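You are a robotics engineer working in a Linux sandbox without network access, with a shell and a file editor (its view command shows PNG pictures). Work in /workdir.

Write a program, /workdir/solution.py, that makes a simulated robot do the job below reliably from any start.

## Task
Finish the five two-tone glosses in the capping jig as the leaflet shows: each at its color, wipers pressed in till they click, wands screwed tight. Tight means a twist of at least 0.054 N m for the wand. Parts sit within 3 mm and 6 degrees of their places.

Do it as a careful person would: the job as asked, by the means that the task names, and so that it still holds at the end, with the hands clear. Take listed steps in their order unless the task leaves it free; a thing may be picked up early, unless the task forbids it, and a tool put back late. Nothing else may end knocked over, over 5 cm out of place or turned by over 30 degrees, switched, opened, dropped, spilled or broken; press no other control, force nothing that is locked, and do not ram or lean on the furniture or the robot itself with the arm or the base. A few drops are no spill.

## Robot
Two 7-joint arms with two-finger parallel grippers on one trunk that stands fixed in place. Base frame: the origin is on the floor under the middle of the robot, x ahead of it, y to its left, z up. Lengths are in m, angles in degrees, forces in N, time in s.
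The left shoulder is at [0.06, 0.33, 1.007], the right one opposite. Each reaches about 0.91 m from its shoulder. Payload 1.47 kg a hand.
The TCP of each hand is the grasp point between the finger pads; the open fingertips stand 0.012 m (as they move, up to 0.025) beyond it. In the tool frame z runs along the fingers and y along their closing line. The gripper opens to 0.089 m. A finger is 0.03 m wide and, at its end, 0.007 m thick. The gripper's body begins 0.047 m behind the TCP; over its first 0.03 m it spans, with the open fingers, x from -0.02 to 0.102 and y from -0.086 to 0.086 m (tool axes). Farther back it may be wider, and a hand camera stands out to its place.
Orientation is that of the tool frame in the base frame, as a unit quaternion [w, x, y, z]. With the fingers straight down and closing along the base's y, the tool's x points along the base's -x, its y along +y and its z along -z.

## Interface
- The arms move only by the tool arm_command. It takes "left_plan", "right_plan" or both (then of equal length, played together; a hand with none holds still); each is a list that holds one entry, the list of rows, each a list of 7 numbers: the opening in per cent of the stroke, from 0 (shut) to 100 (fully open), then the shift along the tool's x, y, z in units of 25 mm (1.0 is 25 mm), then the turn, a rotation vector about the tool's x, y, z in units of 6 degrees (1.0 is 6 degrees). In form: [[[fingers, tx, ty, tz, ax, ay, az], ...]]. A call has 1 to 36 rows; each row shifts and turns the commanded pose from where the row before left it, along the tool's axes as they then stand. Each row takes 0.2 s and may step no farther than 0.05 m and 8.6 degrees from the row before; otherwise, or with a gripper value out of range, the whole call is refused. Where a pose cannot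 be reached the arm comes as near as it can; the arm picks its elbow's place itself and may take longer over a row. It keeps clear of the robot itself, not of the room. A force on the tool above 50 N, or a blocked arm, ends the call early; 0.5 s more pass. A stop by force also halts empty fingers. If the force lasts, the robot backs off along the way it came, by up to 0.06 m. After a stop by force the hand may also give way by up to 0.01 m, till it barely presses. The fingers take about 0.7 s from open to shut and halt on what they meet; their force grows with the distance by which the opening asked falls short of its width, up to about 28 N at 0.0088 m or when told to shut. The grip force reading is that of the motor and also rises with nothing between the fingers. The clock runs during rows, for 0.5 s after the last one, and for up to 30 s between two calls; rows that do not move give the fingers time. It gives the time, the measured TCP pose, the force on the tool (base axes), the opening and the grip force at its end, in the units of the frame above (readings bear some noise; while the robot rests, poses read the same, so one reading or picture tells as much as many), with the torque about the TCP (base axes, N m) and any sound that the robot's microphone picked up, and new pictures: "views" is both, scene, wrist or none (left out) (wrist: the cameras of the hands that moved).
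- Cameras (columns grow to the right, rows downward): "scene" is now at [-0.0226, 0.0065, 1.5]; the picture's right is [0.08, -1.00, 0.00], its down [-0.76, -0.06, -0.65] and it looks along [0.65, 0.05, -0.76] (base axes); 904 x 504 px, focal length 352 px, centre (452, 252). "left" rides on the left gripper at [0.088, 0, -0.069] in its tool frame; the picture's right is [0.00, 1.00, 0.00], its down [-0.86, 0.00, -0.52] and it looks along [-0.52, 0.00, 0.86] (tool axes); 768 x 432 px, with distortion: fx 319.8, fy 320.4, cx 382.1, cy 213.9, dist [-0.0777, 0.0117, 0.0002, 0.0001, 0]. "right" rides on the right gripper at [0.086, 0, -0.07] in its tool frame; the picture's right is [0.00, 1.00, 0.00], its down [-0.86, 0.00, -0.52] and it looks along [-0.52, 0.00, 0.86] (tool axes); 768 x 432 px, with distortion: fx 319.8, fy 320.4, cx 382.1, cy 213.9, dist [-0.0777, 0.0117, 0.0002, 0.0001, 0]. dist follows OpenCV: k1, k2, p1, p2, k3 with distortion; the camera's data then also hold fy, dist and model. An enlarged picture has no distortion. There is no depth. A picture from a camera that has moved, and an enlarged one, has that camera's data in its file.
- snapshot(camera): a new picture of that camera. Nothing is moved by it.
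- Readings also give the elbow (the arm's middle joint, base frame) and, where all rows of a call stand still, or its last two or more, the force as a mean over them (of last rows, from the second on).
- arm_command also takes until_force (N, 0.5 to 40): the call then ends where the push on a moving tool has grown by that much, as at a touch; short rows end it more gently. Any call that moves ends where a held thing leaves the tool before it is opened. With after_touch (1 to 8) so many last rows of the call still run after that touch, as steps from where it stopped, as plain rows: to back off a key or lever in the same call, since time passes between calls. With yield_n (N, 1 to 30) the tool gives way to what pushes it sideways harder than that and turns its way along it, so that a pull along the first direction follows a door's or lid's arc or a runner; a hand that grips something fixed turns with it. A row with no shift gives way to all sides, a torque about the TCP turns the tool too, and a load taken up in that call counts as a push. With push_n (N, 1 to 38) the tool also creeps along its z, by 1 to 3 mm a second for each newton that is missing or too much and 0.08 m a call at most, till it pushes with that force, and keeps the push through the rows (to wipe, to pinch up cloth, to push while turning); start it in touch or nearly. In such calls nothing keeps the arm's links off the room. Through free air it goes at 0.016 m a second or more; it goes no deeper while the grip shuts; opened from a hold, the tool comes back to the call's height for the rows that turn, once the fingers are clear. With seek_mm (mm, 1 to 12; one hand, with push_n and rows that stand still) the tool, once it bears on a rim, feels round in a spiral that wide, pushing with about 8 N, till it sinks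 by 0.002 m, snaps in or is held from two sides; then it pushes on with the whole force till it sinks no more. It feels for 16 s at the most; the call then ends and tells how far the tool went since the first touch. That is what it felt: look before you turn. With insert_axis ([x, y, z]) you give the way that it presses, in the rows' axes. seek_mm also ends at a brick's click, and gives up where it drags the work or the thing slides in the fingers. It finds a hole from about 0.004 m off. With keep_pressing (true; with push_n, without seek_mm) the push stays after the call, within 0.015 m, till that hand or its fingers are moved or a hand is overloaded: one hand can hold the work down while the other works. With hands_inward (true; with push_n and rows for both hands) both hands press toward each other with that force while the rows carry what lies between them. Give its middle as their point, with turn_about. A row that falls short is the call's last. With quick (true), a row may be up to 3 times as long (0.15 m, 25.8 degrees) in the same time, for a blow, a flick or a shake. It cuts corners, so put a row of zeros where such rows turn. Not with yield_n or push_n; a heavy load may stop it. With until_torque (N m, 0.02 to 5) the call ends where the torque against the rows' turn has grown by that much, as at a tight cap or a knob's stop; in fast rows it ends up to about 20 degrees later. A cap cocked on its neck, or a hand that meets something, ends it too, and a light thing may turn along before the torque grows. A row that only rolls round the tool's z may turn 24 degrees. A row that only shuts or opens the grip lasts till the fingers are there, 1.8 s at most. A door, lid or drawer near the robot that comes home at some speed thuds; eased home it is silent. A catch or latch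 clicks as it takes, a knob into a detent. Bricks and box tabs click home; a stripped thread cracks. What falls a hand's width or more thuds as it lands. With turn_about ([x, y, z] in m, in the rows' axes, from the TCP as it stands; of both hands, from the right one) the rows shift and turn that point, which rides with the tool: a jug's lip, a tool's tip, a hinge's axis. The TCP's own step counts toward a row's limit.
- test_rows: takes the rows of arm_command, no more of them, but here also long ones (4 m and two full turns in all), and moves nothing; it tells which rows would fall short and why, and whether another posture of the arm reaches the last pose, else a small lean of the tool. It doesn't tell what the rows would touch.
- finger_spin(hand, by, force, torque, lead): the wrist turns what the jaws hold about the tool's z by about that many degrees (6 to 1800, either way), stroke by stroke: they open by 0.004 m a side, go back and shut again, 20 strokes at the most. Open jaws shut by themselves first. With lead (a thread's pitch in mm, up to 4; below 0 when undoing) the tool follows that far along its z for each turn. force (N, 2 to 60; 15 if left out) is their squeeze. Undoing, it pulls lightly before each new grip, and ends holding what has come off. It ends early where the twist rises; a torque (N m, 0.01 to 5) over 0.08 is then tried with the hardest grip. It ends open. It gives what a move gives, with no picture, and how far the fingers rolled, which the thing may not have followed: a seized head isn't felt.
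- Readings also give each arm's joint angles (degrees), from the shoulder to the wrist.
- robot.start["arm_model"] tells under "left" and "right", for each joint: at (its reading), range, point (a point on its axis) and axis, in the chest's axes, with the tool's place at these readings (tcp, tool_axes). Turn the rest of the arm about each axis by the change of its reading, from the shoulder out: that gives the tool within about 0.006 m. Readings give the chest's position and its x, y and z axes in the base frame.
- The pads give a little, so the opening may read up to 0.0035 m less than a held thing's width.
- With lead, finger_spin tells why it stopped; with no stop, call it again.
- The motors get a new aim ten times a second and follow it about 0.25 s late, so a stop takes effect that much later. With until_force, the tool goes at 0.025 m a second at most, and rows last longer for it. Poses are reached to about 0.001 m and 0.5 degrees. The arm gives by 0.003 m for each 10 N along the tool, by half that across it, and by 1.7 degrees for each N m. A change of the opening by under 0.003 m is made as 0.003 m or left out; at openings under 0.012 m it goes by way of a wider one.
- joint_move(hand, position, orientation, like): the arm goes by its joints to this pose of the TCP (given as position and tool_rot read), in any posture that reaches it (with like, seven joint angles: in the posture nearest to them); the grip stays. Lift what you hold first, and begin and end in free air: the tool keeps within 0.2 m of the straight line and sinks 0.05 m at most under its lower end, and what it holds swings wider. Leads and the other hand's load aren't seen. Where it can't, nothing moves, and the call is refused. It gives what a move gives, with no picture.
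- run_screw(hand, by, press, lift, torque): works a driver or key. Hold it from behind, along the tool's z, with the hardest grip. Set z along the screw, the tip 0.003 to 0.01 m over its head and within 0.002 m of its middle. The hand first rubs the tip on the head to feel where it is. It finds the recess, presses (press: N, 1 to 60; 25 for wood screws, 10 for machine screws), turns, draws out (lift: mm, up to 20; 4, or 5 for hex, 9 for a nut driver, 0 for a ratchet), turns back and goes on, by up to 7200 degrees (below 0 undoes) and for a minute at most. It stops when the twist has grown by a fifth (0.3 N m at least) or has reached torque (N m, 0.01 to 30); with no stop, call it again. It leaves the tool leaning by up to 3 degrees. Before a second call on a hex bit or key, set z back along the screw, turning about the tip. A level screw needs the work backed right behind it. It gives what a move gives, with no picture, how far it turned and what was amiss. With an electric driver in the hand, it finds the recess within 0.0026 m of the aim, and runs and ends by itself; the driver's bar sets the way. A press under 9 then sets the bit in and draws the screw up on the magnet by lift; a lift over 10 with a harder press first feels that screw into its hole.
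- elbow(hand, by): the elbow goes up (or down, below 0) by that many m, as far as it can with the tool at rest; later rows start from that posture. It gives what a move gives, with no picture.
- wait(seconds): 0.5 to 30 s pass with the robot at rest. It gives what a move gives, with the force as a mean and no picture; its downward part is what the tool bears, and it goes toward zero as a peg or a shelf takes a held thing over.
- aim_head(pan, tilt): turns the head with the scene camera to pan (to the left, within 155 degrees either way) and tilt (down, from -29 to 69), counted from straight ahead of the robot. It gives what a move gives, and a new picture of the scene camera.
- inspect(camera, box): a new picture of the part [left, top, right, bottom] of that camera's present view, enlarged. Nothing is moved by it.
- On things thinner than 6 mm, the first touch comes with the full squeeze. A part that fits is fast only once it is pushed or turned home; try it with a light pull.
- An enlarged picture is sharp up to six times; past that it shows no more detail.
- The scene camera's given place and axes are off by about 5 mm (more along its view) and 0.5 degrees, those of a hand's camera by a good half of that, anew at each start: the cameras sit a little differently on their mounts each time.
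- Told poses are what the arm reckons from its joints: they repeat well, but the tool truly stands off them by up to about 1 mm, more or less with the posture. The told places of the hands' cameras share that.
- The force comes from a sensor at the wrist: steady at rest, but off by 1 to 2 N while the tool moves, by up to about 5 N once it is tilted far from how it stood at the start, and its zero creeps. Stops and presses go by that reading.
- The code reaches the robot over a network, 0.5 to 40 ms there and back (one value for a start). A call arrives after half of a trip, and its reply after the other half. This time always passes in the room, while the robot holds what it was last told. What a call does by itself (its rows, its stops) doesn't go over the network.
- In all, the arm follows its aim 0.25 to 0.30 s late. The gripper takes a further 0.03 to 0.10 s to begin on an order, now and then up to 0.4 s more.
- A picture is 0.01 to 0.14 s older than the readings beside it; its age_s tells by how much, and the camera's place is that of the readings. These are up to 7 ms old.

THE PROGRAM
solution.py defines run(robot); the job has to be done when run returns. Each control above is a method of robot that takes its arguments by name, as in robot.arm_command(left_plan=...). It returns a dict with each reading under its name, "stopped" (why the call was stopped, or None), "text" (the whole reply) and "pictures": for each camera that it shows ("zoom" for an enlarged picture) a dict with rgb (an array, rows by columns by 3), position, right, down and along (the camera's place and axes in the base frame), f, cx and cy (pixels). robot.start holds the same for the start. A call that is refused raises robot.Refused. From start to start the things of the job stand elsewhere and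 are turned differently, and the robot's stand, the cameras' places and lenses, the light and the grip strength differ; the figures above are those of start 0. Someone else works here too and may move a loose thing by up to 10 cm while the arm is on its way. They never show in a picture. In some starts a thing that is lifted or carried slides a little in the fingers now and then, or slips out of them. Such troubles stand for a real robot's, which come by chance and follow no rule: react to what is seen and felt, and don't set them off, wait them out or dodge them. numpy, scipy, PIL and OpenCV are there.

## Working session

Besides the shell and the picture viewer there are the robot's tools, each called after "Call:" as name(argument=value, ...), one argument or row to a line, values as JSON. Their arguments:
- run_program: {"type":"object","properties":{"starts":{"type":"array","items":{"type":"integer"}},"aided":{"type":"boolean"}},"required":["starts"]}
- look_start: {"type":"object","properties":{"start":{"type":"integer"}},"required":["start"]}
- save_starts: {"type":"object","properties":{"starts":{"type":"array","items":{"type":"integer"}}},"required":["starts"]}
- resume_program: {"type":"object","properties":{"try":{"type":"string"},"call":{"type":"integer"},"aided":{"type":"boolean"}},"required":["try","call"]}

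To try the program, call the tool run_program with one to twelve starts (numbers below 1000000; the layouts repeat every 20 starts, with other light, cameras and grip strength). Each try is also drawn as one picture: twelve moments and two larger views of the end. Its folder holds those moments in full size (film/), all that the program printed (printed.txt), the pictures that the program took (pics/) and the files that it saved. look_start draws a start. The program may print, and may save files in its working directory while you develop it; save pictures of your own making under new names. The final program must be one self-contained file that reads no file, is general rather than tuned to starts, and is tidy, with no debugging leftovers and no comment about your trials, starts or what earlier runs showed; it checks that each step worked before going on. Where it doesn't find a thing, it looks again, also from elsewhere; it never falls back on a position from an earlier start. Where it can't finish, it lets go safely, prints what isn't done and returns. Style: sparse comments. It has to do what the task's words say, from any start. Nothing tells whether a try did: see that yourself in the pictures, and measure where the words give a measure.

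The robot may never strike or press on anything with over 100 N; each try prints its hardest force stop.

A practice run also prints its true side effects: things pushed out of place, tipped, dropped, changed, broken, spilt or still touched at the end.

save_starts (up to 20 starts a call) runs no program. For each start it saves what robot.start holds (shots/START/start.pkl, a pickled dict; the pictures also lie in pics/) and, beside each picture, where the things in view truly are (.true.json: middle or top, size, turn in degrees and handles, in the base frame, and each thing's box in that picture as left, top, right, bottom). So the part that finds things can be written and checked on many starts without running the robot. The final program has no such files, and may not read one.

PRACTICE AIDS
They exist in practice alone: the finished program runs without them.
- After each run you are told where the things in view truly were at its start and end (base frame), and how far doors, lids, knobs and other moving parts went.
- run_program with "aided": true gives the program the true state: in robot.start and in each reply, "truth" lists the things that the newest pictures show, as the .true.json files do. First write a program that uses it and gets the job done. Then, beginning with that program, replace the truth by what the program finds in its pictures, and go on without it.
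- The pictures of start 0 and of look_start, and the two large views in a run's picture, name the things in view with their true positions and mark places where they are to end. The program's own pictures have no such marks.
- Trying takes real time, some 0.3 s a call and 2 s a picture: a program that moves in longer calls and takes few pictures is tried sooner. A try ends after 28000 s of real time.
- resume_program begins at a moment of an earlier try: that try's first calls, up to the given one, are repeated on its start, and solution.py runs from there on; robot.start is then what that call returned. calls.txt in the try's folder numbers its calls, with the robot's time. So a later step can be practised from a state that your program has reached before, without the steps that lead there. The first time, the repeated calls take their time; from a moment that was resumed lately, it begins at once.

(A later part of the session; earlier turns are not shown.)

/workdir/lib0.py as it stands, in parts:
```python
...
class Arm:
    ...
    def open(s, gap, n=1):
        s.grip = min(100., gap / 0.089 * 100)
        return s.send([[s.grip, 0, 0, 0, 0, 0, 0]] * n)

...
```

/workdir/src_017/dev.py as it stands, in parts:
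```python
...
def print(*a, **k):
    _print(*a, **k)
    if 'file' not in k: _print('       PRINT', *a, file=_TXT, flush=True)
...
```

Call:
run_program(
  starts=[13012,14013,15014,16015,17016,18017,19018,20019,21012,22013,23019,24014],
  aided=false,
)

```text
start 13012: the program ran to its end; ended at 992 s after 611 calls; force stops 0; side effects: none; picture: runs/022_start13012/film.png
truly, at the start (base frame, m): glitter gloss barrel middle [0.658, 0.394, 0.799], turned -89.0 degrees; glitter gloss barrel middle [0.672, 0.303, 0.799], turned -85.0 degrees; glitter gloss barrel middle [0.643, 0.484, 0.799], turned -81.0 degrees; glitter gloss barrel middle [0.641, 0.344, 0.799], turned -77.0 degrees; glitter gloss barrel middle [0.627, 0.435, 0.799], turned -73.0 degrees; wiper middle [0.619, -0.121, 0.772], turned -95.0 degrees; wand middle [0.698, -0.128, 0.809], turned -95.0 degrees; wiper middle [0.615, -0.167, 0.772], turned -95.0 degrees; wand middle [0.695, -0.173, 0.809], turned -95.0 degrees; wiper middle [0.611, -0.213, 0.772], turned -95.0 degrees; wand middle [0.691, -0.219, 0.809], turned -95.0 degrees; wiper middle [0.607, -0.259, 0.772], turned -95.0 degrees; wand middle [0.687, -0.265, 0.809], turned -95.0 degrees; wiper middle [0.604, -0.305, 0.772], turned -95.0 degrees; wand middle [0.683, -0.311, 0.809], turned -95.0 degrees; capping jig middle [0.725, 0.1, 0.777], turned -90.0 degrees
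truly, at the end (base frame, m): glitter gloss barrel middle [0.725, 0.2, 0.805], turned -92.0 degrees; glitter gloss barrel middle [0.725, 0.15, 0.805], turned -91.0 degrees; glitter gloss barrel middle [0.725, 0.1, 0.805], turned -91.0 degrees; glitter gloss barrel middle [0.725, 0.05, 0.805], turned -92.0 degrees; glitter gloss barrel middle [0.725, 0.0, 0.805], turned -92.0 degrees; wiper middle [0.725, 0.2, 0.835], turned -69.0 degrees; wand middle [0.725, 0.2, 0.825], turned 108.0 degrees; wiper middle [0.725, 0.15, 0.835], turned -68.0 degrees; wand middle [0.725, 0.15, 0.825], turned 107.0 degrees; wiper middle [0.725, 0.1, 0.835], turned -78.0 degrees; wand middle [0.725, 0.1, 0.825], turned 107.0 degrees; wiper middle [0.725, 0.05, 0.835], turned -78.0 degrees; wand middle [0.725, 0.05, 0.825], turned 107.0 degrees; wiper middle [0.725, 0.0, 0.835], turned -79.0 degrees; wand middle [0.725, 0.0, 0.825], turned 108.0 degrees; filled tube tray middle [0.646, 0.392, 0.766], turned -81.0 degrees

start 14013: the program ran to its end; ended at 984 s after 617 calls; force stops 0; side effects: none; picture: runs/022_start14013/film.png
truly, at the start (base frame, m): glitter gloss barrel middle [0.705, 0.347, 0.799], turned -95.0 degrees; glitter gloss barrel middle [0.71, 0.255, 0.799], turned -91.0 degrees; glitter gloss barrel middle [0.699, 0.439, 0.799], turned -87.0 degrees; glitter gloss barrel middle [0.683, 0.3, 0.799], turned -83.0 degrees; glitter gloss barrel middle [0.678, 0.391, 0.799], turned -79.0 degrees; wiper middle [0.638, -0.169, 0.772], turned -87.0 degrees; wand middle [0.717, -0.165, 0.809], turned -87.0 degrees; wiper middle [0.64, -0.215, 0.772], turned -87.0 degrees; wand middle [0.72, -0.211, 0.809], turned -87.0 degrees; wiper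 middle [0.642, -0.261, 0.772], turned -87.0 degrees; wand middle [0.722, -0.257, 0.809], turned -87.0 degrees; wiper middle [0.644, -0.307, 0.772], turned -87.0 degrees; wand middle [0.724, -0.303, 0.809], turned -87.0 degrees; wand middle [0.726, -0.349, 0.809], turned -87.0 degrees; capping leaflet middle [0.664, 0.71, 0.893], turned -89.0 degrees
truly, at the end (base frame, m): glitter gloss barrel middle [0.725, 0.15, 0.805], turned -91.0 degrees; glitter gloss barrel middle [0.725, 0.1, 0.805], turned -91.0 degrees; glitter gloss barrel middle [0.725, 0.05, 0.805], turned -92.0 degrees; glitter gloss barrel middle [0.725, 0.0, 0.805], turned -92.0 degrees; glitter gloss barrel middle [0.725, -0.05, 0.805], turned -91.0 degrees; wiper middle [0.725, 0.15, 0.835], turned -57.0 degrees; wand middle [0.725, 0.15, 0.825], turned 112.0 degrees; wiper middle [0.725, 0.1, 0.835], turned -74.0 degrees; wand middle [0.725, 0.1, 0.825], turned 114.0 degrees; wiper middle [0.725, 0.05, 0.835], turned -70.0 degrees; wand middle [0.725, 0.05, 0.825], turned 114.0 degrees; wiper middle [0.725, 0.0, 0.835], turned -64.0 degrees; wand middle [0.725, 0.0, 0.825], turned 115.0 degrees; wiper middle [0.725, -0.05, 0.835], turned -60.0 degrees; wand middle [0.725, -0.05, 0.825], turned 119.0 degrees

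start 15014: the program ran to its end; ended at 933 s after 564 calls; force stops 0; side effects: none; picture: runs/022_start15014/film.png
truly, at the start (base frame, m): glitter gloss barrel middle [0.631, 0.391, 0.799], turned -85.0 degrees; glitter gloss barrel middle [0.652, 0.302, 0.799], turned -81.0 degrees; glitter gloss barrel middle [0.61, 0.481, 0.799], turned -77.0 degrees; glitter gloss barrel middle [0.618, 0.341, 0.799], turned -73.0 degrees; glitter gloss barrel middle [0.597, 0.43, 0.799], turned -69.0 degrees; wiper middle [0.574, -0.115, 0.772], turned -82.0 degrees; wand middle [0.653, -0.104, 0.809], turned -82.0 degrees; wiper middle [0.58, -0.16, 0.772], turned -82.0 degrees; wand middle [0.659, -0.15, 0.809], turned -82.0 degrees; wiper middle [0.586, -0.206, 0.772], turned -82.0 degrees; wand middle [0.665, -0.195, 0.809], turned -82.0 degrees; wiper middle [0.592, -0.251, 0.772], turned -82.0 degrees; wand middle [0.672, -0.241, 0.809], turned -82.0 degrees; wiper middle [0.598, -0.297, 0.772], turned -82.0 degrees; wand middle [0.678, -0.286, 0.809], turned -82.0 degrees; capping jig middle [0.675, 0.1, 0.777], turned -90.0 degrees
truly, at the end (base frame, m): glitter gloss barrel middle [0.675, 0.2, 0.805], turned -92.0 degrees; glitter gloss barrel middle [0.675, 0.15, 0.805], turned -92.0 degrees; glitter gloss barrel middle [0.675, 0.1, 0.805], turned -92.0 degrees; glitter gloss barrel middle [0.675, 0.05, 0.805], turned -92.0 degrees; glitter gloss barrel middle [0.675, 0.0, 0.805], turned -92.0 degrees; wiper middle [0.675, 0.2, 0.835], turned -49.0 degrees; wand middle [0.675, 0.2, 0.825], turned 120.0 degrees; wiper middle [0.675, 0.15, 0.835], turned -86.0 degrees; wand middle [0.675, 0.15, 0.825], turned 117.0 degrees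; wiper middle [0.675, 0.1, 0.835], turned -67.0 degrees; wand middle [0.675, 0.1, 0.825], turned 122.0 degrees; wiper middle [0.675, 0.05, 0.835], turned -62.0 degrees; wand middle [0.675, 0.05, 0.825], turned 125.0 degrees; wiper middle [0.675, 0.0, 0.835], turned -57.0 degrees; wand middle [0.675, 0.0, 0.825], turned 120.0 degrees; filled tube tray middle [0.619, 0.388, 0.766], turned -77.0 degrees

start 16015: the program ran to its end; ended at 924 s after 567 calls; force stops 0; side effects: none; picture: runs/022_start16015/film.png
truly, at the start (base frame, m): glitter gloss barrel middle [0.53, 0.239, 0.799], turned -110.0 degrees; glitter gloss barrel middle [0.511, 0.149, 0.799], turned -106.0 degrees; glitter gloss barrel middle [0.549, 0.329, 0.799], turned -102.0 degrees; glitter gloss barrel middle [0.497, 0.199, 0.799], turned -98.0 degrees; glitter gloss barrel middle [0.516, 0.289, 0.799], turned -94.0 degrees; wiper middle [0.493, -0.252, 0.772], turned -106.0 degrees; wand middle [0.57, -0.275, 0.809], turned -106.0 degrees; wiper middle [0.48, -0.297, 0.772], turned -106.0 degrees; wand middle [0.557, -0.319, 0.809], turned -106.0 degrees; wiper middle [0.467, -0.341, 0.772], turned -106.0 degrees; wand middle [0.544, -0.363, 0.809], turned -106.0 degrees; wiper middle [0.454, -0.385, 0.772], turned -106.0 degrees; wand middle [0.531, -0.407, 0.809], turned -106.0 degrees; wiper middle [0.441, -0.429, 0.772], turned -106.0 degrees; wand middle [0.518, -0.452, 0.809], turned -106.0 degrees; wand tray middle [0.51, -0.353, 0.787], turned -106.0 degrees
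truly, at the end (base frame, m): glitter gloss barrel middle [0.575, 0.05, 0.805], turned -92.0 degrees; glitter gloss barrel middle [0.575, 0.0, 0.805], turned -92.0 degrees; glitter gloss barrel middle [0.575, -0.05, 0.805], turned -92.0 degrees; glitter gloss barrel middle [0.575, -0.1, 0.805], turned -92.0 degrees; glitter gloss barrel middle [0.575, -0.15, 0.805], turned -92.0 degrees; wiper middle [0.575, 0.05, 0.835], turned -76.0 degrees; wand middle [0.575, 0.05, 0.825], turned 102.0 degrees; wiper middle [0.575, 0.0, 0.835], turned -79.0 degrees; wand middle [0.575, 0.0, 0.825], turned 104.0 degrees; wiper middle [0.575, -0.05, 0.835], turned -83.0 degrees; wand middle [0.575, -0.05, 0.825], turned 104.0 degrees; wiper middle [0.575, -0.1, 0.835], turned -83.0 degrees; wand middle [0.575, -0.1, 0.825], turned 105.0 degrees; wiper middle [0.575, -0.15, 0.835], turned -76.0 degrees; wand middle [0.575, -0.15, 0.825], turned 106.0 degrees; wand tray middle [0.51, -0.354, 0.787], turned -106.0 degrees

start 17016: the program ran to its end; ended at 941 s after 570 calls; force stops 0; side effects: none; picture: runs/022_start17016/film.png
truly, at the start (base frame, m): glitter gloss barrel middle [0.644, 0.279, 0.799], turned -99.0 degrees; glitter gloss barrel middle [0.643, 0.187, 0.799], turned -95.0 degrees; glitter gloss barrel middle [0.646, 0.371, 0.799], turned -91.0 degrees; glitter gloss barrel middle [0.62, 0.233, 0.799], turned -87.0 degrees; glitter gloss barrel middle [0.621, 0.325, 0.799], turned -83.0 degrees; wiper middle [0.576, -0.198, 0.772], turned -92.0 degrees; wand middle [0.655, -0.201, 0.809], turned -92.0 degrees; wiper middle [0.574, -0.244, 0.772], turned -92.0 degrees; wand middle [0.654, -0.247, 0.809], turned -92.0 degrees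; wiper middle [0.573, -0.29, 0.772], turned -92.0 degrees; wand middle [0.653, -0.293, 0.809], turned -92.0 degrees; wiper middle [0.571, -0.336, 0.772], turned -92.0 degrees; wand middle [0.651, -0.339, 0.809], turned -92.0 degrees; wiper middle [0.57, -0.382, 0.772], turned -92.0 degrees; wand middle [0.65, -0.385, 0.809], turned -92.0 degrees; wand tray middle [0.618, -0.292, 0.787], turned -92.0 degrees
truly, at the end (base frame, m): glitter gloss barrel middle [0.675, 0.1, 0.805], turned -92.0 degrees; glitter gloss barrel middle [0.675, 0.05, 0.805], turned -92.0 degrees; glitter gloss barrel middle [0.675, 0.0, 0.805], turned -91.0 degrees; glitter gloss barrel middle [0.675, -0.05, 0.805], turned -92.0 degrees; glitter gloss barrel middle [0.675, -0.1, 0.805], turned -92.0 degrees; wiper middle [0.675, 0.1, 0.835], turned -76.0 degrees; wand middle [0.675, 0.1, 0.825], turned 109.0 degrees; wiper middle [0.675, 0.05, 0.835], turned -75.0 degrees; wand middle [0.675, 0.05, 0.825], turned 109.0 degrees; wiper middle [0.675, 0.0, 0.835], turned -74.0 degrees; wand middle [0.675, 0.0, 0.825], turned 111.0 degrees; wiper middle [0.675, -0.05, 0.835], turned -68.0 degrees; wand middle [0.675, -0.05, 0.825], turned 112.0 degrees; wiper middle [0.675, -0.1, 0.835], turned -61.0 degrees; wand middle [0.675, -0.1, 0.825], turned 112.0 degrees; wand tray middle [0.618, -0.291, 0.787], turned -92.0 degrees

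start 18017: the program ran to its end; ended at 924 s after 588 calls; force stops 0; side effects: none; picture: runs/022_start18017/film.png
truly, at the start (base frame, m): glitter gloss barrel middle [0.525, 0.231, 0.799], turned -99.0 degrees; glitter gloss barrel middle [0.523, 0.139, 0.799], turned -95.0 degrees; glitter gloss barrel middle [0.527, 0.323, 0.799], turned -91.0 degrees; glitter gloss barrel middle [0.5, 0.185, 0.799], turned -87.0 degrees; glitter gloss barrel middle [0.502, 0.277, 0.799], turned -83.0 degrees; wiper middle [0.44, -0.258, 0.772], turned -79.0 degrees; wand middle [0.519, -0.243, 0.809], turned -79.0 degrees; wiper middle [0.449, -0.303, 0.772], turned -79.0 degrees; wand middle [0.527, -0.288, 0.809], turned -79.0 degrees; wiper middle [0.457, -0.348, 0.772], turned -79.0 degrees; wand middle [0.536, -0.333, 0.809], turned -79.0 degrees; wiper middle [0.466, -0.393, 0.772], turned -79.0 degrees; wand middle [0.544, -0.379, 0.809], turned -79.0 degrees; wiper middle [0.474, -0.438, 0.772], turned -79.0 degrees; wand middle [0.553, -0.424, 0.809], turned -79.0 degrees; wand tray middle [0.501, -0.34, 0.787], turned -79.0 degrees
truly, at the end (base frame, m): glitter gloss barrel middle [0.575, 0.05, 0.805], turned -92.0 degrees; glitter gloss barrel middle [0.575, 0.0, 0.805], turned -92.0 degrees; glitter gloss barrel middle [0.575, -0.05, 0.805], turned -92.0 degrees; glitter gloss barrel middle [0.575, -0.1, 0.805], turned -92.0 degrees; glitter gloss barrel middle [0.575, -0.15, 0.805], turned -92.0 degrees; wiper middle [0.575, 0.05, 0.835], turned -55.0 degrees; wand middle [0.575, 0.05, 0.825], turned 124.0 degrees; wiper middle [0.575, 0.0, 0.835], turned -48.0 degrees; wand middle [0.575, 0.0, 0.825], turned 127.0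 degrees; wiper middle [0.575, -0.05, 0.835], turned -43.0 degrees; wand middle [0.575, -0.05, 0.825], turned 128.0 degrees; wiper middle [0.575, -0.1, 0.835], turned -48.0 degrees; wand middle [0.575, -0.1, 0.825], turned 128.0 degrees; wiper middle [0.575, -0.15, 0.835], turned -47.0 degrees; wand middle [0.575, -0.15, 0.825], turned 128.0 degrees; wand tray middle [0.502, -0.34, 0.787], turned -79.0 degrees

start 19018: the program ran to its end; ended at 931 s after 588 calls; force stops 0; side effects: none; picture: runs/022_start19018/film.png
truly, at the start (base frame, m): glitter gloss barrel middle [0.532, 0.297, 0.799], turned -92.0 degrees; glitter gloss barrel middle [0.542, 0.206, 0.799], turned -88.0 degrees; glitter gloss barrel middle [0.522, 0.388, 0.799], turned -84.0 degrees; glitter gloss barrel middle [0.513, 0.249, 0.799], turned -80.0 degrees; glitter gloss barrel middle [0.503, 0.34, 0.799], turned -76.0 degrees; wiper middle [0.502, -0.188, 0.772], turned -92.0 degrees; wand middle [0.582, -0.191, 0.809], turned -92.0 degrees; wiper middle [0.5, -0.234, 0.772], turned -92.0 degrees; wand middle [0.58, -0.237, 0.809], turned -92.0 degrees; wiper middle [0.499, -0.28, 0.772], turned -92.0 degrees; wand middle [0.579, -0.282, 0.809], turned -92.0 degrees; wiper middle [0.497, -0.326, 0.772], turned -92.0 degrees; wand middle [0.577, -0.328, 0.809], turned -92.0 degrees; wiper middle [0.496, -0.372, 0.772], turned -92.0 degrees; wand middle [0.576, -0.374, 0.809], turned -92.0 degrees; wand tray middle [0.544, -0.281, 0.787], turned -92.0 degrees
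truly, at the end (base frame, m): glitter gloss barrel middle [0.575, 0.1, 0.805], turned -92.0 degrees; glitter gloss barrel middle [0.575, 0.05, 0.805], turned -92.0 degrees; glitter gloss barrel middle [0.575, 0.0, 0.805], turned -92.0 degrees; glitter gloss barrel middle [0.575, -0.05, 0.805], turned -92.0 degrees; glitter gloss barrel middle [0.575, -0.1, 0.805], turned -92.0 degrees; wiper middle [0.575, 0.1, 0.835], turned -69.0 degrees; wand middle [0.575, 0.1, 0.825], turned 111.0 degrees; wiper middle [0.575, 0.05, 0.835], turned -73.0 degrees; wand middle [0.575, 0.05, 0.825], turned 112.0 degrees; wiper middle [0.575, 0.0, 0.835], turned -72.0 degrees; wand middle [0.575, 0.0, 0.825], turned 113.0 degrees; wiper middle [0.575, -0.05, 0.835], turned -68.0 degrees; wand middle [0.575, -0.05, 0.825], turned 114.0 degrees; wiper middle [0.575, -0.1, 0.835], turned -63.0 degrees; wand middle [0.575, -0.1, 0.825], turned 115.0 degrees; filled tube tray middle [0.52, 0.296, 0.766], turned -84.0 degrees

start 20019: the program ran to its end; ended at 966 s after 598 calls; force stops 0; side effects: none; picture: runs/022_start20019/film.png
truly, at the start (base frame, m): glitter gloss barrel middle [0.717, 0.287, 0.799], turned -94.0 degrees; glitter gloss barrel middle [0.723, 0.195, 0.799], turned -90.0 degrees; glitter gloss barrel middle [0.711, 0.378, 0.799], turned -86.0 degrees; glitter gloss barrel middle [0.696, 0.239, 0.799], turned -82.0 degrees; glitter gloss barrel middle [0.69, 0.331, 0.799], turned -78.0 degrees; wiper middle [0.601, -0.183, 0.772], turned -91.0 degrees; wand middle [0.681, -0.184, 0.809], turned -91.0 degrees; wiper middle [0.6, -0.229, 0.772], turned -91.0 degrees; wand middle [0.68, -0.23, 0.809], turned -91.0 degrees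; wiper middle [0.6, -0.275, 0.772], turned -91.0 degrees; wand middle [0.68, -0.276, 0.809], turned -91.0 degrees; wiper middle [0.599, -0.321, 0.772], turned -91.0 degrees; wand middle [0.679, -0.322, 0.809], turned -91.0 degrees; wiper middle [0.598, -0.367, 0.772], turned -91.0 degrees; wand middle [0.678, -0.368, 0.809], turned -91.0 degrees; capping leaflet middle [0.642, 0.654, 0.893], turned -89.0 degrees
truly, at the end (base frame, m): glitter gloss barrel middle [0.725, 0.1, 0.805], turned -92.0 degrees; glitter gloss barrel middle [0.725, 0.05, 0.805], turned -92.0 degrees; glitter gloss barrel middle [0.725, 0.0, 0.805], turned -92.0 degrees; glitter gloss barrel middle [0.725, -0.05, 0.805], turned -91.0 degrees; glitter gloss barrel middle [0.725, -0.1, 0.805], turned -91.0 degrees; wiper middle [0.725, 0.1, 0.835], turned -79.0 degrees; wand middle [0.725, 0.1, 0.825], turned 108.0 degrees; wiper middle [0.725, 0.05, 0.835], turned -79.0 degrees; wand middle [0.725, 0.05, 0.825], turned 108.0 degrees; wiper middle [0.725, 0.0, 0.835], turned -76.0 degrees; wand middle [0.725, 0.0, 0.825], turned 109.0 degrees; wiper middle [0.725, -0.05, 0.835], turned -67.0 degrees; wand middle [0.725, -0.05, 0.825], turned 110.0 degrees; wiper middle [0.725, -0.1, 0.835], turned -70.0 degrees; wand middle [0.725, -0.1, 0.825], turned 117.0 degrees; wand tray middle [0.645, -0.276, 0.787], turned -91.0 degrees

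start 21012: the program ran to its end; ended at 990 s after 617 calls; force stops 0; side effects: none; picture: runs/022_start21012/film.png
truly, at the start (base frame, m): glitter gloss barrel middle [0.658, 0.394, 0.799], turned -89.0 degrees; glitter gloss barrel middle [0.672, 0.303, 0.799], turned -85.0 degrees; glitter gloss barrel middle [0.643, 0.484, 0.799], turned -81.0 degrees; glitter gloss barrel middle [0.641, 0.344, 0.799], turned -77.0 degrees; glitter gloss barrel middle [0.627, 0.435, 0.799], turned -73.0 degrees; wiper middle [0.619, -0.121, 0.772], turned -95.0 degrees; wand middle [0.698, -0.128, 0.809], turned -95.0 degrees; wiper middle [0.615, -0.167, 0.772], turned -95.0 degrees; wand middle [0.695, -0.173, 0.809], turned -95.0 degrees; wiper middle [0.611, -0.213, 0.772], turned -95.0 degrees; wand middle [0.691, -0.219, 0.809], turned -95.0 degrees; wiper middle [0.607, -0.259, 0.772], turned -95.0 degrees; wand middle [0.687, -0.265, 0.809], turned -95.0 degrees; wiper middle [0.604, -0.305, 0.772], turned -95.0 degrees; wand middle [0.683, -0.311, 0.809], turned -95.0 degrees; capping leaflet middle [0.637, 0.759, 0.893], turned -90.0 degrees
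truly, at the end (base frame, m): glitter gloss barrel middle [0.725, 0.2, 0.805], turned -92.0 degrees; glitter gloss barrel middle [0.725, 0.15, 0.805], turned -92.0 degrees; glitter gloss barrel middle [0.725, 0.1, 0.805], turned -92.0 degrees; glitter gloss barrel middle [0.725, 0.05, 0.805], turned -92.0 degrees; glitter gloss barrel middle [0.725, 0.0, 0.805], turned -92.0 degrees; wiper middle [0.725, 0.2, 0.835], turned -69.0 degrees; wand middle [0.725, 0.2, 0.825], turned 108.0 degrees; wiper middle [0.725, 0.15, 0.835], turned -69.0 degrees; wand middle [0.725, 0.15, 0.825], turned 107.0 degrees; wiper middle [0.725, 0.1, 0.835], turned -77.0 degrees; wand middle [0.725, 0.1, 0.825], turned 107.0 degrees; wiper middle [0.725, 0.05, 0.835], turned -81.0 degrees; wand middle [0.725, 0.05, 0.825], turned 107.0 degrees; wiper middle [0.725, 0.0, 0.835], turned -84.0 degrees; wand middle [0.725, 0.0, 0.825], turned 107.0 degrees; filled tube tray middle [0.646, 0.392, 0.766], turned -81.0 degrees

start 22013: the program ran to its end; ended at 1180 s after 813 calls; force stops 0; side effects: none; picture: runs/022_start22013/film.png
truly, at the start (base frame, m): glitter gloss barrel middle [0.705, 0.347, 0.799], turned -95.0 degrees; glitter gloss barrel middle [0.71, 0.255, 0.799], turned -91.0 degrees; glitter gloss barrel middle [0.699, 0.439, 0.799], turned -87.0 degrees; glitter gloss barrel middle [0.683, 0.3, 0.799], turned -83.0 degrees; glitter gloss barrel middle [0.678, 0.391, 0.799], turned -79.0 degrees; wiper middle [0.638, -0.169, 0.772], turned -87.0 degrees; wand middle [0.717, -0.165, 0.809], turned -87.0 degrees; wiper middle [0.64, -0.215, 0.772], turned -87.0 degrees; wand middle [0.72, -0.211, 0.809], turned -87.0 degrees; wiper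 middle [0.642, -0.261, 0.772], turned -87.0 degrees; wand middle [0.722, -0.257, 0.809], turned -87.0 degrees; wiper middle [0.644, -0.307, 0.772], turned -87.0 degrees; wand middle [0.724, -0.303, 0.809], turned -87.0 degrees; wiper middle [0.646, -0.353, 0.772], turned -87.0 degrees; wand middle [0.726, -0.349, 0.809], turned -87.0 degrees
truly, at the end (base frame, m): glitter gloss barrel middle [0.725, 0.15, 0.805], turned -92.0 degrees; glitter gloss barrel middle [0.725, 0.1, 0.805], turned -92.0 degrees; glitter gloss barrel middle [0.725, 0.05, 0.805], turned -92.0 degrees; glitter gloss barrel middle [0.725, 0.0, 0.805], turned -92.0 degrees; glitter gloss barrel middle [0.725, -0.05, 0.805], turned -91.0 degrees; wiper middle [0.725, 0.15, 0.835], turned -53.0 degrees; wand middle [0.725, 0.15, 0.825], turned 112.0 degrees; wiper middle [0.725, 0.1, 0.835], turned -75.0 degrees; wand middle [0.725, 0.1, 0.825], turned 113.0 degrees; wiper middle [0.725, 0.05, 0.835], turned -70.0 degrees; wand middle [0.725, 0.05, 0.825], turned 118.0 degrees; wiper middle [0.725, 0.0, 0.835], turned -63.0 degrees; wand middle [0.725, 0.0, 0.825], turned 123.0 degrees; wiper middle [0.725, -0.05, 0.835], turned -61.0 degrees; wand middle [0.725, -0.05, 0.825], turned 116.0 degrees

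start 23019: the program ran to its end; ended at 1203 s after 829 calls; force stops 0; side effects: none; picture: runs/022_start23019/film.png
truly, at the start (base frame, m): glitter gloss barrel middle [0.717, 0.286, 0.799], turned -94.0 degrees; glitter gloss barrel middle [0.723, 0.195, 0.799], turned -90.0 degrees; glitter gloss barrel middle [0.711, 0.378, 0.799], turned -86.0 degrees; glitter gloss barrel middle [0.696, 0.239, 0.799], turned -82.0 degrees; glitter gloss barrel middle [0.69, 0.331, 0.799], turned -78.0 degrees; wiper middle [0.601, -0.183, 0.772], turned -91.0 degrees; wand middle [0.681, -0.184, 0.809], turned -91.0 degrees; wiper middle [0.6, -0.229, 0.772], turned -91.0 degrees; wand middle [0.68, -0.23, 0.809], turned -91.0 degrees; wiper middle [0.599, -0.275, 0.772], turned -91.0 degrees; wand middle [0.679, -0.276, 0.809], turned -91.0 degrees; wiper middle [0.599, -0.321, 0.772], turned -91.0 degrees; wand middle [0.679, -0.322, 0.809], turned -91.0 degrees; wiper middle [0.598, -0.367, 0.772], turned -91.0 degrees; wand middle [0.678, -0.368, 0.809], turned -91.0 degrees; capping leaflet middle [0.642, 0.654, 0.893], turned -89.0 degrees
truly, at the end (base frame, m): glitter gloss barrel middle [0.725, 0.1, 0.805], turned -91.0 degrees; glitter gloss barrel middle [0.725, 0.05, 0.805], turned -92.0 degrees; glitter gloss barrel middle [0.725, 0.0, 0.805], turned -91.0 degrees; glitter gloss barrel middle [0.725, -0.05, 0.805], turned -90.0 degrees; glitter gloss barrel middle [0.725, -0.1, 0.805], turned -91.0 degrees; wiper middle [0.725, 0.1, 0.835], turned -77.0 degrees; wand middle [0.725, 0.1, 0.825], turned 108.0 degrees; wiper middle [0.725, 0.05, 0.835], turned -79.0 degrees; wand middle [0.725, 0.05, 0.825], turned 106.0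 degrees; wiper middle [0.725, 0.0, 0.835], turned -76.0 degrees; wand middle [0.725, 0.0, 0.825], turned 110.0 degrees; wiper middle [0.725, -0.05, 0.835], turned -71.0 degrees; wand middle [0.725, -0.05, 0.825], turned 111.0 degrees; wiper middle [0.725, -0.1, 0.835], turned -60.0 degrees; wand middle [0.725, -0.1, 0.825], turned 110.0 degrees; wand tray middle [0.645, -0.276, 0.787], turned -91.0 degrees

start 24014: the program ran to its end; ended at 942 s after 590 calls; force stops 0; side effects: none; picture: runs/022_start24014/film.png
truly, at the start (base frame, m): glitter gloss barrel middle [0.631, 0.391, 0.799], turned -85.0 degrees; glitter gloss barrel middle [0.652, 0.302, 0.799], turned -81.0 degrees; glitter gloss barrel middle [0.61, 0.481, 0.799], turned -77.0 degrees; glitter gloss barrel middle [0.618, 0.341, 0.799], turned -73.0 degrees; glitter gloss barrel middle [0.597, 0.43, 0.799], turned -69.0 degrees; wiper middle [0.574, -0.115, 0.772], turned -82.0 degrees; wand middle [0.653, -0.104, 0.809], turned -82.0 degrees; wiper middle [0.58, -0.16, 0.772], turned -82.0 degrees; wand middle [0.659, -0.15, 0.809], turned -82.0 degrees; wiper middle [0.586, -0.206, 0.772], turned -82.0 degrees; wand middle [0.665, -0.195, 0.809], turned -82.0 degrees; wiper middle [0.592, -0.251, 0.772], turned -82.0 degrees; wand middle [0.672, -0.241, 0.809], turned -82.0 degrees; wiper middle [0.598, -0.297, 0.772], turned -82.0 degrees; wand middle [0.678, -0.286, 0.809], turned -82.0 degrees; capping jig middle [0.675, 0.1, 0.777], turned -90.0 degrees
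truly, at the end (base frame, m): glitter gloss barrel middle [0.675, 0.2, 0.805], turned -91.0 degrees; glitter gloss barrel middle [0.675, 0.15, 0.805], turned -92.0 degrees; glitter gloss barrel middle [0.675, 0.1, 0.805], turned -92.0 degrees; glitter gloss barrel middle [0.675, 0.05, 0.805], turned -92.0 degrees; glitter gloss barrel middle [0.675, 0.0, 0.805], turned -92.0 degrees; wiper middle [0.675, 0.2, 0.835], turned -48.0 degrees; wand middle [0.675, 0.2, 0.825], turned 120.0 degrees; wiper middle [0.675, 0.15, 0.835], turned -71.0 degrees; wand middle [0.675, 0.15, 0.825], turned 116.0 degrees; wiper middle [0.675, 0.1, 0.835], turned -67.0 degrees; wand middle [0.675, 0.1, 0.825], turned 118.0 degrees; wiper middle [0.675, 0.05, 0.835], turned -62.0 degrees; wand middle [0.675, 0.05, 0.825], turned 119.0 degrees; wiper middle [0.675, 0.0, 0.835], turned -59.0 degrees; wand middle [0.675, 0.0, 0.825], turned 120.0 degrees; filled tube tray middle [0.619, 0.388, 0.766], turned -77.0 degrees
```

```bash
cd /workdir && for d in runs/022_*; do echo "$d: $(wc -c < $d/printed.txt) bytes"; cat $d/printed.txt; done; ls runs/022_start22013 runs/022_start22013/film; head -c 1500 runs/022_start22013/calls.txt
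```

```text
runs/022_start13012: 0 bytes
runs/022_start14013: 0 bytes
runs/022_start15014: 0 bytes
runs/022_start16015: 0 bytes
runs/022_start17016: 0 bytes
runs/022_start18017: 0 bytes
runs/022_start19018: 0 bytes
runs/022_start20019: 0 bytes
runs/022_start21012: 0 bytes
runs/022_start22013: 0 bytes
runs/022_start23019: 0 bytes
runs/022_start24014: 0 bytes
runs/022_start22013:
calls.txt
film
film.png
pics
printed.txt
solution.py

runs/022_start22013/film:
00_0s.png
01_38s.png
02_90s.png
03_128s.png
04_181s.png
05_284s.png
06_397s.png
07_607s.png
08_711s.png
09_830s.png
10_1024s.png
11_1180s.png
1 1.6 s arm_command
2 4.0 s arm_command
3 6.3 s arm_command
4 8.5 s arm_command
5 10.8 s arm_command
6 12.8 s arm_command
7 16.4 s arm_command
8 16.4 s snapshot
9 19.9 s arm_command
10 21.7 s arm_command
11 21.7 s inspect
12 21.7 s inspect
13 23.9 s arm_command
14 23.9 s inspect
15 26.1 s arm_command
16 26.1 s inspect
17 28.9 s arm_command
18 28.9 s inspect
19 32.8 s arm_command
20 34.1 s arm_command
21 34.1 s inspect
22 38.2 s arm_command
23 40.8 s arm_command
24 40.8 s inspect
25 42.0 s arm_command
26 43.2 s arm_command
27 45.8 s arm_command
28 46.7 s arm_command
29 48.1 s arm_command
30 51.4 s arm_command
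31 53.0 s arm_command
32 53.0 s inspect
33 55.3 s arm_command
34 56.3 s arm_command
35 57.3 s arm_command
36 60.1 s arm_command
37 61.0 s arm_command
38 64.2 s arm_command
39 64.2 s inspect
40 66.0 s arm_command
41 67.0 s arm_command
42 69.6 s arm_command
43 70.5 s arm_command
44 71.9 s arm_command
45 76.1 s arm_command
46 77.7 s arm_command
47 77.7 s inspect
48 80.0 s arm_command
49 81.0 s arm_command
50 81.9 s arm_command
51 84.7 s arm_command
52 85.7 s arm_command
53 89.6 s arm_command
54 89.7 s inspect
55 90.9 s arm_command
56 92.0 s arm_command
57 94.6 s arm_command
58 95.5 s arm_command
59 96.9 s arm_command
60 100.5 s arm_command
61 102.1 s arm_command
62 102.1 s inspect
63 104.2 s arm_command
64 105.2 s arm_command
65 106.1 s arm_command
66 108.9 s arm_command
67 109.8 s arm_command
68 113.4 s arm_command
69 113.4 s inspect
70 115.0 s arm_command
71 116.2 s arm_co
```

View /workdir/runs/022_start22013/film.png

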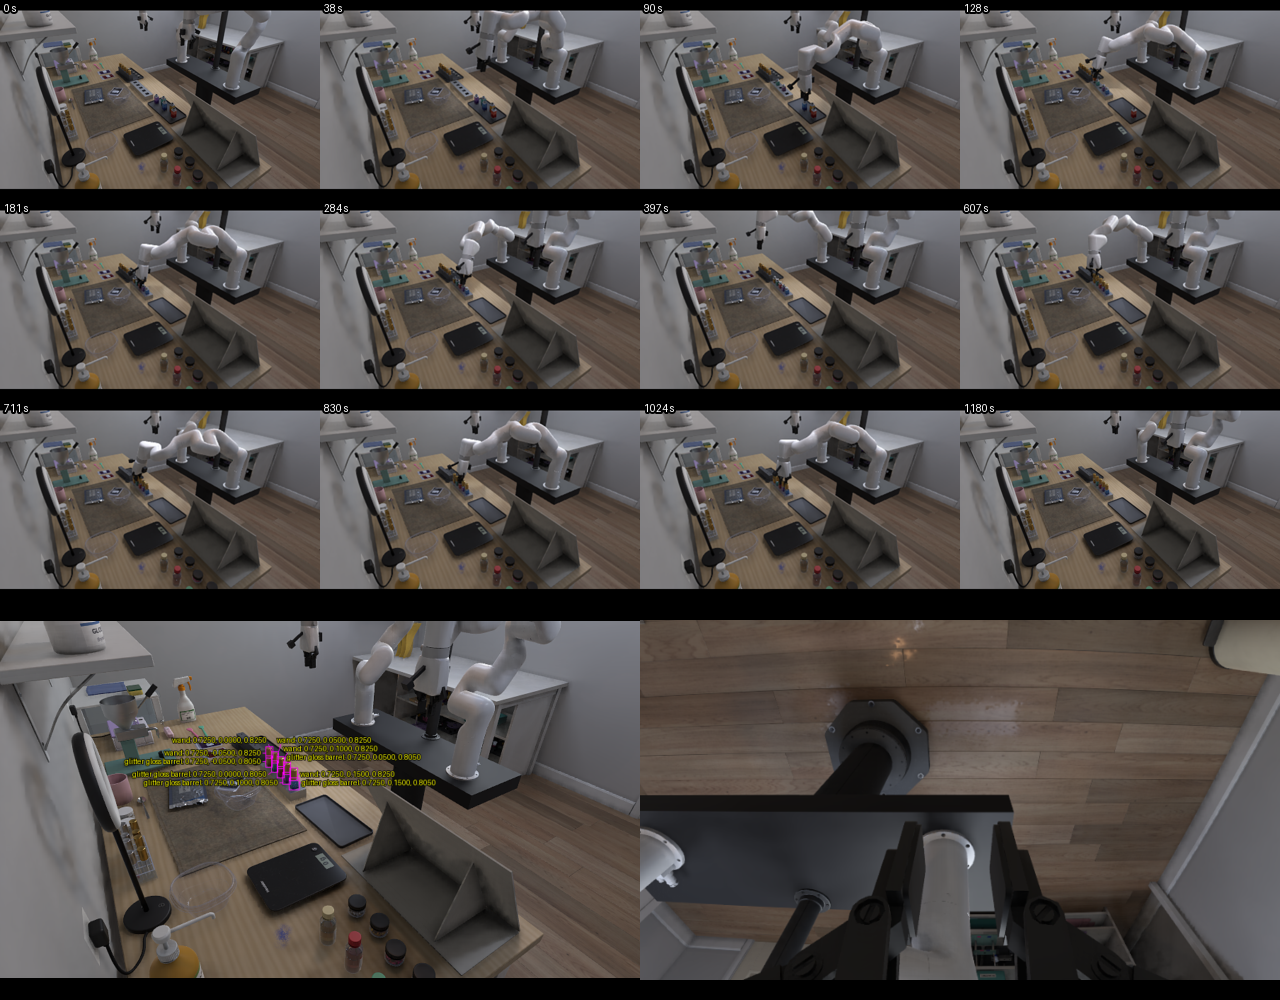

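```bash
cd /workdir && python3 - <<'E'
import glob
for d in ['runs/022_start14013','runs/022_start22013','runs/022_start20019','runs/022_start23019']:
    L=[l.split() for l in open(d+'/calls.txt')]
    idx=[i for i,l in enumerate(L) if l[3] in('inspect','snapshot')]
    gaps=[(idx[k], (idx[k+1] if k+1<len(idx) else len(L))-idx[k]) for k in range(len(idx))]
    print(d,len(L),len(idx)); print([g[1] for g in gaps]); print(gaps[-5:])
print()
for d in sorted(glob.glob('runs/02[12]_*')):
    L=[l.split() for l in open(d+'/calls.txt')]
    idx=[i for i,l in enumerate(L) if l[3] in('inspect','snapshot')]
    gaps=[(idx[k+1] if k+1<len(idx) else len(L))-idx[k] for k in range(len(idx))]
    print(d,len(L),len(idx),gaps[-5:])
E
```

```text
runs/022_start14013 617 50
[3, 1, 2, 2, 2, 3, 3, 8, 7, 8, 7, 8, 7, 8, 7, 11, 8, 9, 1, 2, 2, 1, 3, 4, 8, 15, 8, 14, 8, 14, 8, 14, 8, 14, 3, 8, 7, 8, 7, 8, 7, 8, 7, 8, 7, 58, 50, 54, 76, 66]
[(313, 58), (371, 50), (421, 54), (475, 76), (551, 66)]
runs/022_start22013 813 50
[3, 1, 2, 2, 2, 3, 3, 8, 7, 8, 7, 8, 7, 8, 7, 11, 8, 9, 1, 2, 2, 1, 3, 4, 8, 15, 8, 14, 8, 14, 8, 14, 8, 14, 3, 8, 7, 8, 7, 8, 7, 8, 7, 8, 7, 70, 108, 176, 63, 83]
[(313, 70), (383, 108), (491, 176), (667, 63), (730, 83)]
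runs/022_start20019 598 51
[3, 1, 2, 2, 2, 3, 3, 8, 7, 8, 7, 8, 7, 8, 7, 11, 8, 7, 9, 1, 2, 2, 1, 3, 3, 8, 14, 8, 14, 8, 14, 8, 14, 8, 14, 3, 8, 7, 8, 7, 8, 7, 8, 7, 8, 7, 51, 71, 40, 56, 62]
[(318, 51), (369, 71), (440, 40), (480, 56), (536, 62)]
runs/022_start23019 829 50
[3, 1, 2, 2, 2, 3, 3, 8, 7, 8, 7, 8, 7, 8, 7, 11, 8, 9, 1, 2, 2, 1, 3, 3, 8, 14, 8, 14, 8, 14, 8, 14, 8, 14, 3, 8, 7, 8, 7, 8, 7, 8, 7, 8, 7, 98, 235, 43, 84, 58]
[(311, 98), (409, 235), (644, 43), (687, 84), (771, 58)]

runs/021_start1000 586 51 [55, 50, 51, 54, 58]
runs/021_start10009 574 51 [36, 52, 58, 52, 56]
runs/021_start11010 561 50 [53, 55, 44, 50, 48]
runs/021_start12011 558 50 [51, 50, 47, 51, 48]
runs/021_start2001 575 50 [52, 49, 55, 54, 52]
runs/021_start3002 565 50 [54, 57, 56, 41, 46]
runs/021_start4003 571 51 [53, 51, 54, 55, 40]
runs/021_start5004 579 50 [50, 58, 51, 53, 56]
runs/021_start6005 559 50 [51, 48, 51, 57, 41]
runs/021_start7006 581 50 [53, 53, 56, 47, 55]
runs/021_start8007 574 51 [44, 50, 54, 57, 51]
runs/021_start9008 581 50 [58, 52, 53, 53, 54]
runs/022_start13012 611 50 [41, 76, 63, 58, 56]
runs/022_start14013 617 50 [58, 50, 54, 76, 66]
runs/022_start15014 564 50 [62, 44, 38, 51, 52]
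runs/022_start16015 567 50 [51, 50, 49, 60, 46]
runs/022_start17016 570 51 [46, 44, 63, 46, 53]
runs/022_start18017 588 51 [55, 49, 54, 56, 56]
runs/022_start19018 588 51 [57, 58, 55, 48, 52]
runs/022_start20019 598 51 [51, 71, 40, 56, 62]
runs/022_start21012 617 50 [42, 99, 62, 54, 44]
runs/022_start22013 813 50 [70, 108, 176, 63, 83]
runs/022_start23019 829 50 [98, 235, 43, 84, 58]
runs/022_start24014 590 50 [68, 51, 54, 52, 49]
```

```bash
cd /workdir && cat build.sh && cat src/dev.py && cat lg.sh && cat tw.py
```

```text
#!/bin/bash
cd /workdir
cat src/p1_core.py src/p2_things.py src/p3_hand.py src/p4_job.py > prog.py
if [ "$1" = final ]; then cp prog.py solution.py; else cat prog.py src/dev.py $2 > solution.py; fi
python3 -m py_compile solution.py && wc -l prog.py


# ======== development harness ========
import pickle as _pk, sys as _sys, traceback as _tb, time as _time
_LOG, _TXT = [], open('log.txt', 'w')
_SEEN = []
_STATE = dict(truth=None, n=0, pic=0, clock=0)
np.set_printoptions(precision=1, suppress=True, linewidth=200)
def _say(*a):
    print(*a, file=_TXT, flush=True)
def _stack(skip=2):
    f, out = _sys._getframe(skip), []
    while f and len(out) < 4:
        if f.f_code.co_name not in ('send', 'call', 'run', '_run', 'wrapped', '<listcomp>', '<genexpr>', '_look', 'look', 'work', 'next_step'): out.append(f.f_code.co_name)
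        if f.f_code.co_name in ('run', '_run'): break
        f = f.f_back
    return '/'.join(out[::-1])
class _Proxy:
    def __init__(s, r): s._r = r; s.start = r.start; s.Refused = r.Refused
    def __getattr__(s, name):
        def call(**kw):
            where = _stack()
            rep = getattr(s._r, name)(**kw)
            _STATE['n'] += 1
            if rep.get('truth') is not None and rep.get('pictures'):
                _STATE['truth'] = rep['truth']
                for t in rep['truth']:
                    c = np.array(t['centre'])
                    if not any(n == t['name'] and np.abs(c - o).max() < 0.0025 for n, o in _SEEN):
                        _SEEN.append((t['name'], c))
                        if _STATE['n'] > 0: _say(f"       NEW {t['name']} {t['centre']} yaw={t['yaw']} tilt={t['tilt']}")
            lim = {k: v for k, v in kw.items() if not k.endswith('_plan')}
            h = 'left' if 'left_plan' in kw or kw.get('hand') == 'left' else 'right'
            if 'clock' in rep and not rep.get('pictures'):
                w, x, y, z = rep[h + '_tool_rot']; R = Rotation.from_quat([x, y, z, w]).as_matrix()
                _say(f"{_STATE['n']:4d} t={rep['clock']:.0f} {h[0]} {where} n={len(kw.get(h + '_plan', [[]])[0])} {lim or ''} p={np.array(rep[h + '_position']) * 1000} h={bearing(R[:, 0]):.1f} l={angle_between(R[:, 2], -UP):.1f} gap={rep[h + '_finger_gap'] * 1000:.1f} gf={rep[h + '_gripper_force']} F={rep[h + '_force']} Tz={rep[h + '_wrist_torque'][2]}", (rep['stopped'] or '')[:75], ('HEARD ' + str(rep['heard'])) if 'heard' in rep else '', [l for l in rep['text'].split('\n') if not l.startswith(('clock', 'left_', 'right_', 'chest', 'head', 'heard', 'stopped')) and 'joints allow' not in l] or '')
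            else:
                _say(f"{_STATE['n']:4d} {name} {where} {lim}")
            return rep
        return call
_look0 = Hand.look
def _look(self, *a, **k):
    v = _look0(self, *a, **k)
    v.tag = _STATE['n']; v.truth = _STATE['truth']
    _LOG.append(dict(n=v.tag, where=_stack(), hand=self.name, png=cv2.imencode('.png', v.rgb)[1], focal=v.focal, centre=v.centre, radial=v.radial, camera=(v.camera.R, v.camera.p), mount=(self.mount.R, self.mount.p), told=(self.told_mount.R, self.told_mount.p), gap=self.gap, truth=v.truth, fits=[]))
    v.entry = _LOG[-1]
    return v
Hand.look = _look
_refine0 = refine
def refine(sights, pose, *a, **k):
    out, share = _refine0(sights, pose, *a, **k)
    view, shape = sights[0]
    name = getattr(shape, '__name__', '')
    for v, sh in sights:
        v.entry['fits'].append(dict(shape=name, R=out.R, p=out.p, share=share, uv=v.project(out.apply(sh(out, v.camera.p)[:, :3]))))
    err = ''
    if view.truth and name != '<lambda>':
        key = {'neck': 'barrel', 'flange': 'wiper', 'held': 'wiper'}.get(name.split('_')[0], name.split('_')[0])
        c = [(np.array([*t['centre'][:2], t['foot_top_z'][1]]), t) for t in view.truth if t['name'].endswith(key)]
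        if c:
            p, t = min(c, key=lambda c: np.linalg.norm(c[0] - out.p))
            err = f"err={(out.p - p) * 1000} dyaw={wrap(out.yaw - t['yaw'], 90):.1f} truetilt={t['tilt']}"
    if ('find_parts' not in _stack() or share > 0.5) and not _STATE.get('quiet'):
        _say(f"       fit {_stack()} {name} p={out.p * 1000} yaw={out.yaw:.1f} tilt={angle_between(out.R[:, 2], UP):.1f} share={share:.2f} moved={(out.p - pose.p) * 1000} {err}")
    return out, share
_fh = fit_held
def fit_held(view, kind, tool, held):
    _STATE['quiet'] = True
    out = _fh(view, kind, tool, held)
    _STATE['quiet'] = False
    view.entry['fits'].clear()
    w = tool @ out
    p, share = refine([(view, kind.held_outline)], w, shifts(X), (0.001,), (2,))
    _say(f"       HELD {kind.name} was={held.p * 1000} change={(out.p - held.p) * 1000} turn={rotvec(out.R @ held.R.T)} share={share:.2f}")
    return out
_bh = barrel_hue
def barrel_hue(view, pose):
    out = _bh(view, pose)
    if 'is_barrel' not in _stack(): _say(f"       HUE {_stack()} {out[0]:.0f} {out[1]:.2f}")
    return out
if hasattr(Job, 'read_jig'):
    _rj = Job.read_jig
    def _read_jig(self, *a):
        out = _rj(self, *a); _say('       HUE labels', np.array(out)); return out
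    Job.read_jig = _read_jig
_print = print
def print(*a, **k):
    _print(*a, **k)
    if 'file' not in k: _print('       PRINT', *a, file=_TXT, flush=True)
_run = run
def run(robot):
    t0 = _time.time()
    _SEEN.extend((t['name'], np.array(t['centre'])) for t in robot.start.get('truth') or [])
    try:
        _run(_Proxy(robot))
    except Exception:
        print(_tb.format_exc())
    finally:
        _pk.dump(_LOG, open('log.pkl', 'wb'))
        print('real', round(_time.time() - t0), 'cpu', round(_time.process_time()))
#!/bin/bash
# lg.sh run from to
awk -v a=$2 -v b=$3 '{ if ($1 ~ /^[0-9]+$/) n=$1; if (n>=a && n<=b) print }' runs/$1*/log.txt | sed 's/stopped in row \([0-9]*\).*as/STOP\1/; s/gf=[-0-9.]* //; s/tilt=0.0 //; s/{.camera.*//; s/until_//; s/moved=\[[^]]*\] //; s/_outline//' | tr -s ' ' | cut -c1-190
import re,glob,sys
for f in sorted(glob.glob(f'runs/{sys.argv[1]}*/log.txt')):
    print('==',f)
    out=[]
    for l in open(f):
        if 'tighten' not in l and 'wring' not in l: continue
        if 'inspect' in l:
            if out: print(' '.join(out))
            out=[]
        m=re.search(r'h=([-0-9.]+).*gap=([0-9.]+).*F=(\[.*?\]) Tz=([-0-9.]+)',l)
        if not m: continue
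        t=str(round(float(m[4])*100))
        if 'until_torque' in l: out.append('|'+('S' if 'stopped' in l else '')+m[1][:-2]+':'+t)
        elif re.search(r'/move n=2 ',l) and 'home_in' not in l and float(m[2])<26: out.append(t)
        elif 'open_to' in l and float(m[2])>26: out.append(f'({t})')
    print(' '.join(out))
```

```bash
cd /workdir && cp solution.py final_022.py && cp -r src src_022 && ./build.sh dev
```

```text
1053 prog.py
```

Call:
run_program(
  starts=[22013,23019],
  aided=true,
)

```text
start 22013: the program ran to its end; ended at 1213 s after 851 calls; force stops 0; side effects: none; picture: runs/023_start22013/film.png
truly, at the start (base frame, m): glitter gloss barrel middle [0.705, 0.347, 0.799], turned -95.0 degrees; glitter gloss barrel middle [0.71, 0.255, 0.799], turned -91.0 degrees; glitter gloss barrel middle [0.699, 0.439, 0.799], turned -87.0 degrees; glitter gloss barrel middle [0.683, 0.3, 0.799], turned -83.0 degrees; glitter gloss barrel middle [0.678, 0.391, 0.799], turned -79.0 degrees; wiper middle [0.638, -0.169, 0.772], turned -87.0 degrees; wand middle [0.717, -0.165, 0.809], turned -87.0 degrees; wiper middle [0.64, -0.215, 0.772], turned -87.0 degrees; wand middle [0.72, -0.211, 0.809], turned -87.0 degrees; wiper middle [0.642, -0.261, 0.772], turned -87.0 degrees; wand middle [0.722, -0.257, 0.809], turned -87.0 degrees; wiper middle [0.644, -0.307, 0.772], turned -87.0 degrees; wand middle [0.724, -0.303, 0.809], turned -87.0 degrees; wiper middle [0.646, -0.353, 0.772], turned -87.0 degrees; wand middle [0.726, -0.349, 0.809], turned -87.0 degrees
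truly, at the end (base frame, m): glitter gloss barrel middle [0.725, 0.15, 0.805], turned -92.0 degrees; glitter gloss barrel middle [0.725, 0.1, 0.805], turned -92.0 degrees; glitter gloss barrel middle [0.725, 0.05, 0.805], turned -92.0 degrees; glitter gloss barrel middle [0.725, 0.0, 0.805], turned -92.0 degrees; glitter gloss barrel middle [0.725, -0.05, 0.805], turned -92.0 degrees; wiper middle [0.725, 0.15, 0.835], turned -55.0 degrees; wand middle [0.725, 0.15, 0.825], turned 112.0 degrees; wiper middle [0.725, 0.1, 0.835], turned -76.0 degrees; wand middle [0.725, 0.1, 0.825], turned 113.0 degrees; wiper middle [0.725, 0.05, 0.835], turned -69.0 degrees; wand middle [0.725, 0.05, 0.825], turned 116.0 degrees; wiper middle [0.725, 0.0, 0.835], turned -63.0 degrees; wand middle [0.725, 0.0, 0.825], turned 115.0 degrees; wiper middle [0.725, -0.05, 0.835], turned -60.0 degrees; wand middle [0.725, -0.05, 0.825], turned 116.0 degrees
real 3042 cpu 30

start 23019: the program ran to its end; ended at 1173 s after 796 calls; force stops 0; side effects: none; picture: runs/023_start23019/film.png
truly, at the start (base frame, m): glitter gloss barrel middle [0.717, 0.286, 0.799], turned -94.0 degrees; glitter gloss barrel middle [0.723, 0.195, 0.799], turned -90.0 degrees; glitter gloss barrel middle [0.711, 0.378, 0.799], turned -86.0 degrees; glitter gloss barrel middle [0.696, 0.239, 0.799], turned -82.0 degrees; glitter gloss barrel middle [0.69, 0.331, 0.799], turned -78.0 degrees; wiper middle [0.601, -0.183, 0.772], turned -91.0 degrees; wand middle [0.681, -0.184, 0.809], turned -91.0 degrees; wiper middle [0.6, -0.229, 0.772], turned -91.0 degrees; wand middle [0.68, -0.23, 0.809], turned -91.0 degrees; wiper middle [0.599, -0.275, 0.772], turned -91.0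 degrees; wand middle [0.679, -0.276, 0.809], turned -91.0 degrees; wiper middle [0.599, -0.321, 0.772], turned -91.0 degrees; wand middle [0.679, -0.322, 0.809], turned -91.0 degrees; wiper middle [0.598, -0.367, 0.772], turned -91.0 degrees; wand middle [0.678, -0.368, 0.809], turned -91.0 degrees; capping leaflet middle [0.642, 0.654, 0.893], turned -89.0 degrees
truly, at the end (base frame, m): glitter gloss barrel middle [0.725, 0.1, 0.805], turned -91.0 degrees; glitter gloss barrel middle [0.725, 0.05, 0.805], turned -91.0 degrees; glitter gloss barrel middle [0.725, 0.0, 0.805], turned -92.0 degrees; glitter gloss barrel middle [0.725, -0.05, 0.805], turned -91.0 degrees; glitter gloss barrel middle [0.725, -0.1, 0.805], turned -92.0 degrees; wiper middle [0.725, 0.1, 0.835], turned -78.0 degrees; wand middle [0.725, 0.1, 0.825], turned 108.0 degrees; wiper middle [0.725, 0.05, 0.835], turned -82.0 degrees; wand middle [0.725, 0.05, 0.825], turned 108.0 degrees; wiper middle [0.725, 0.0, 0.835], turned -77.0 degrees; wand middle [0.725, 0.0, 0.825], turned 108.0 degrees; wiper middle [0.725, -0.05, 0.835], turned -72.0 degrees; wand middle [0.725, -0.05, 0.825], turned 110.0 degrees; wiper middle [0.725, -0.1, 0.835], turned -64.0 degrees; wand middle [0.725, -0.1, 0.825], turned 110.0 degrees; wand tray middle [0.645, -0.276, 0.787], turned -91.0 degrees
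real 3018 cpu 29
```

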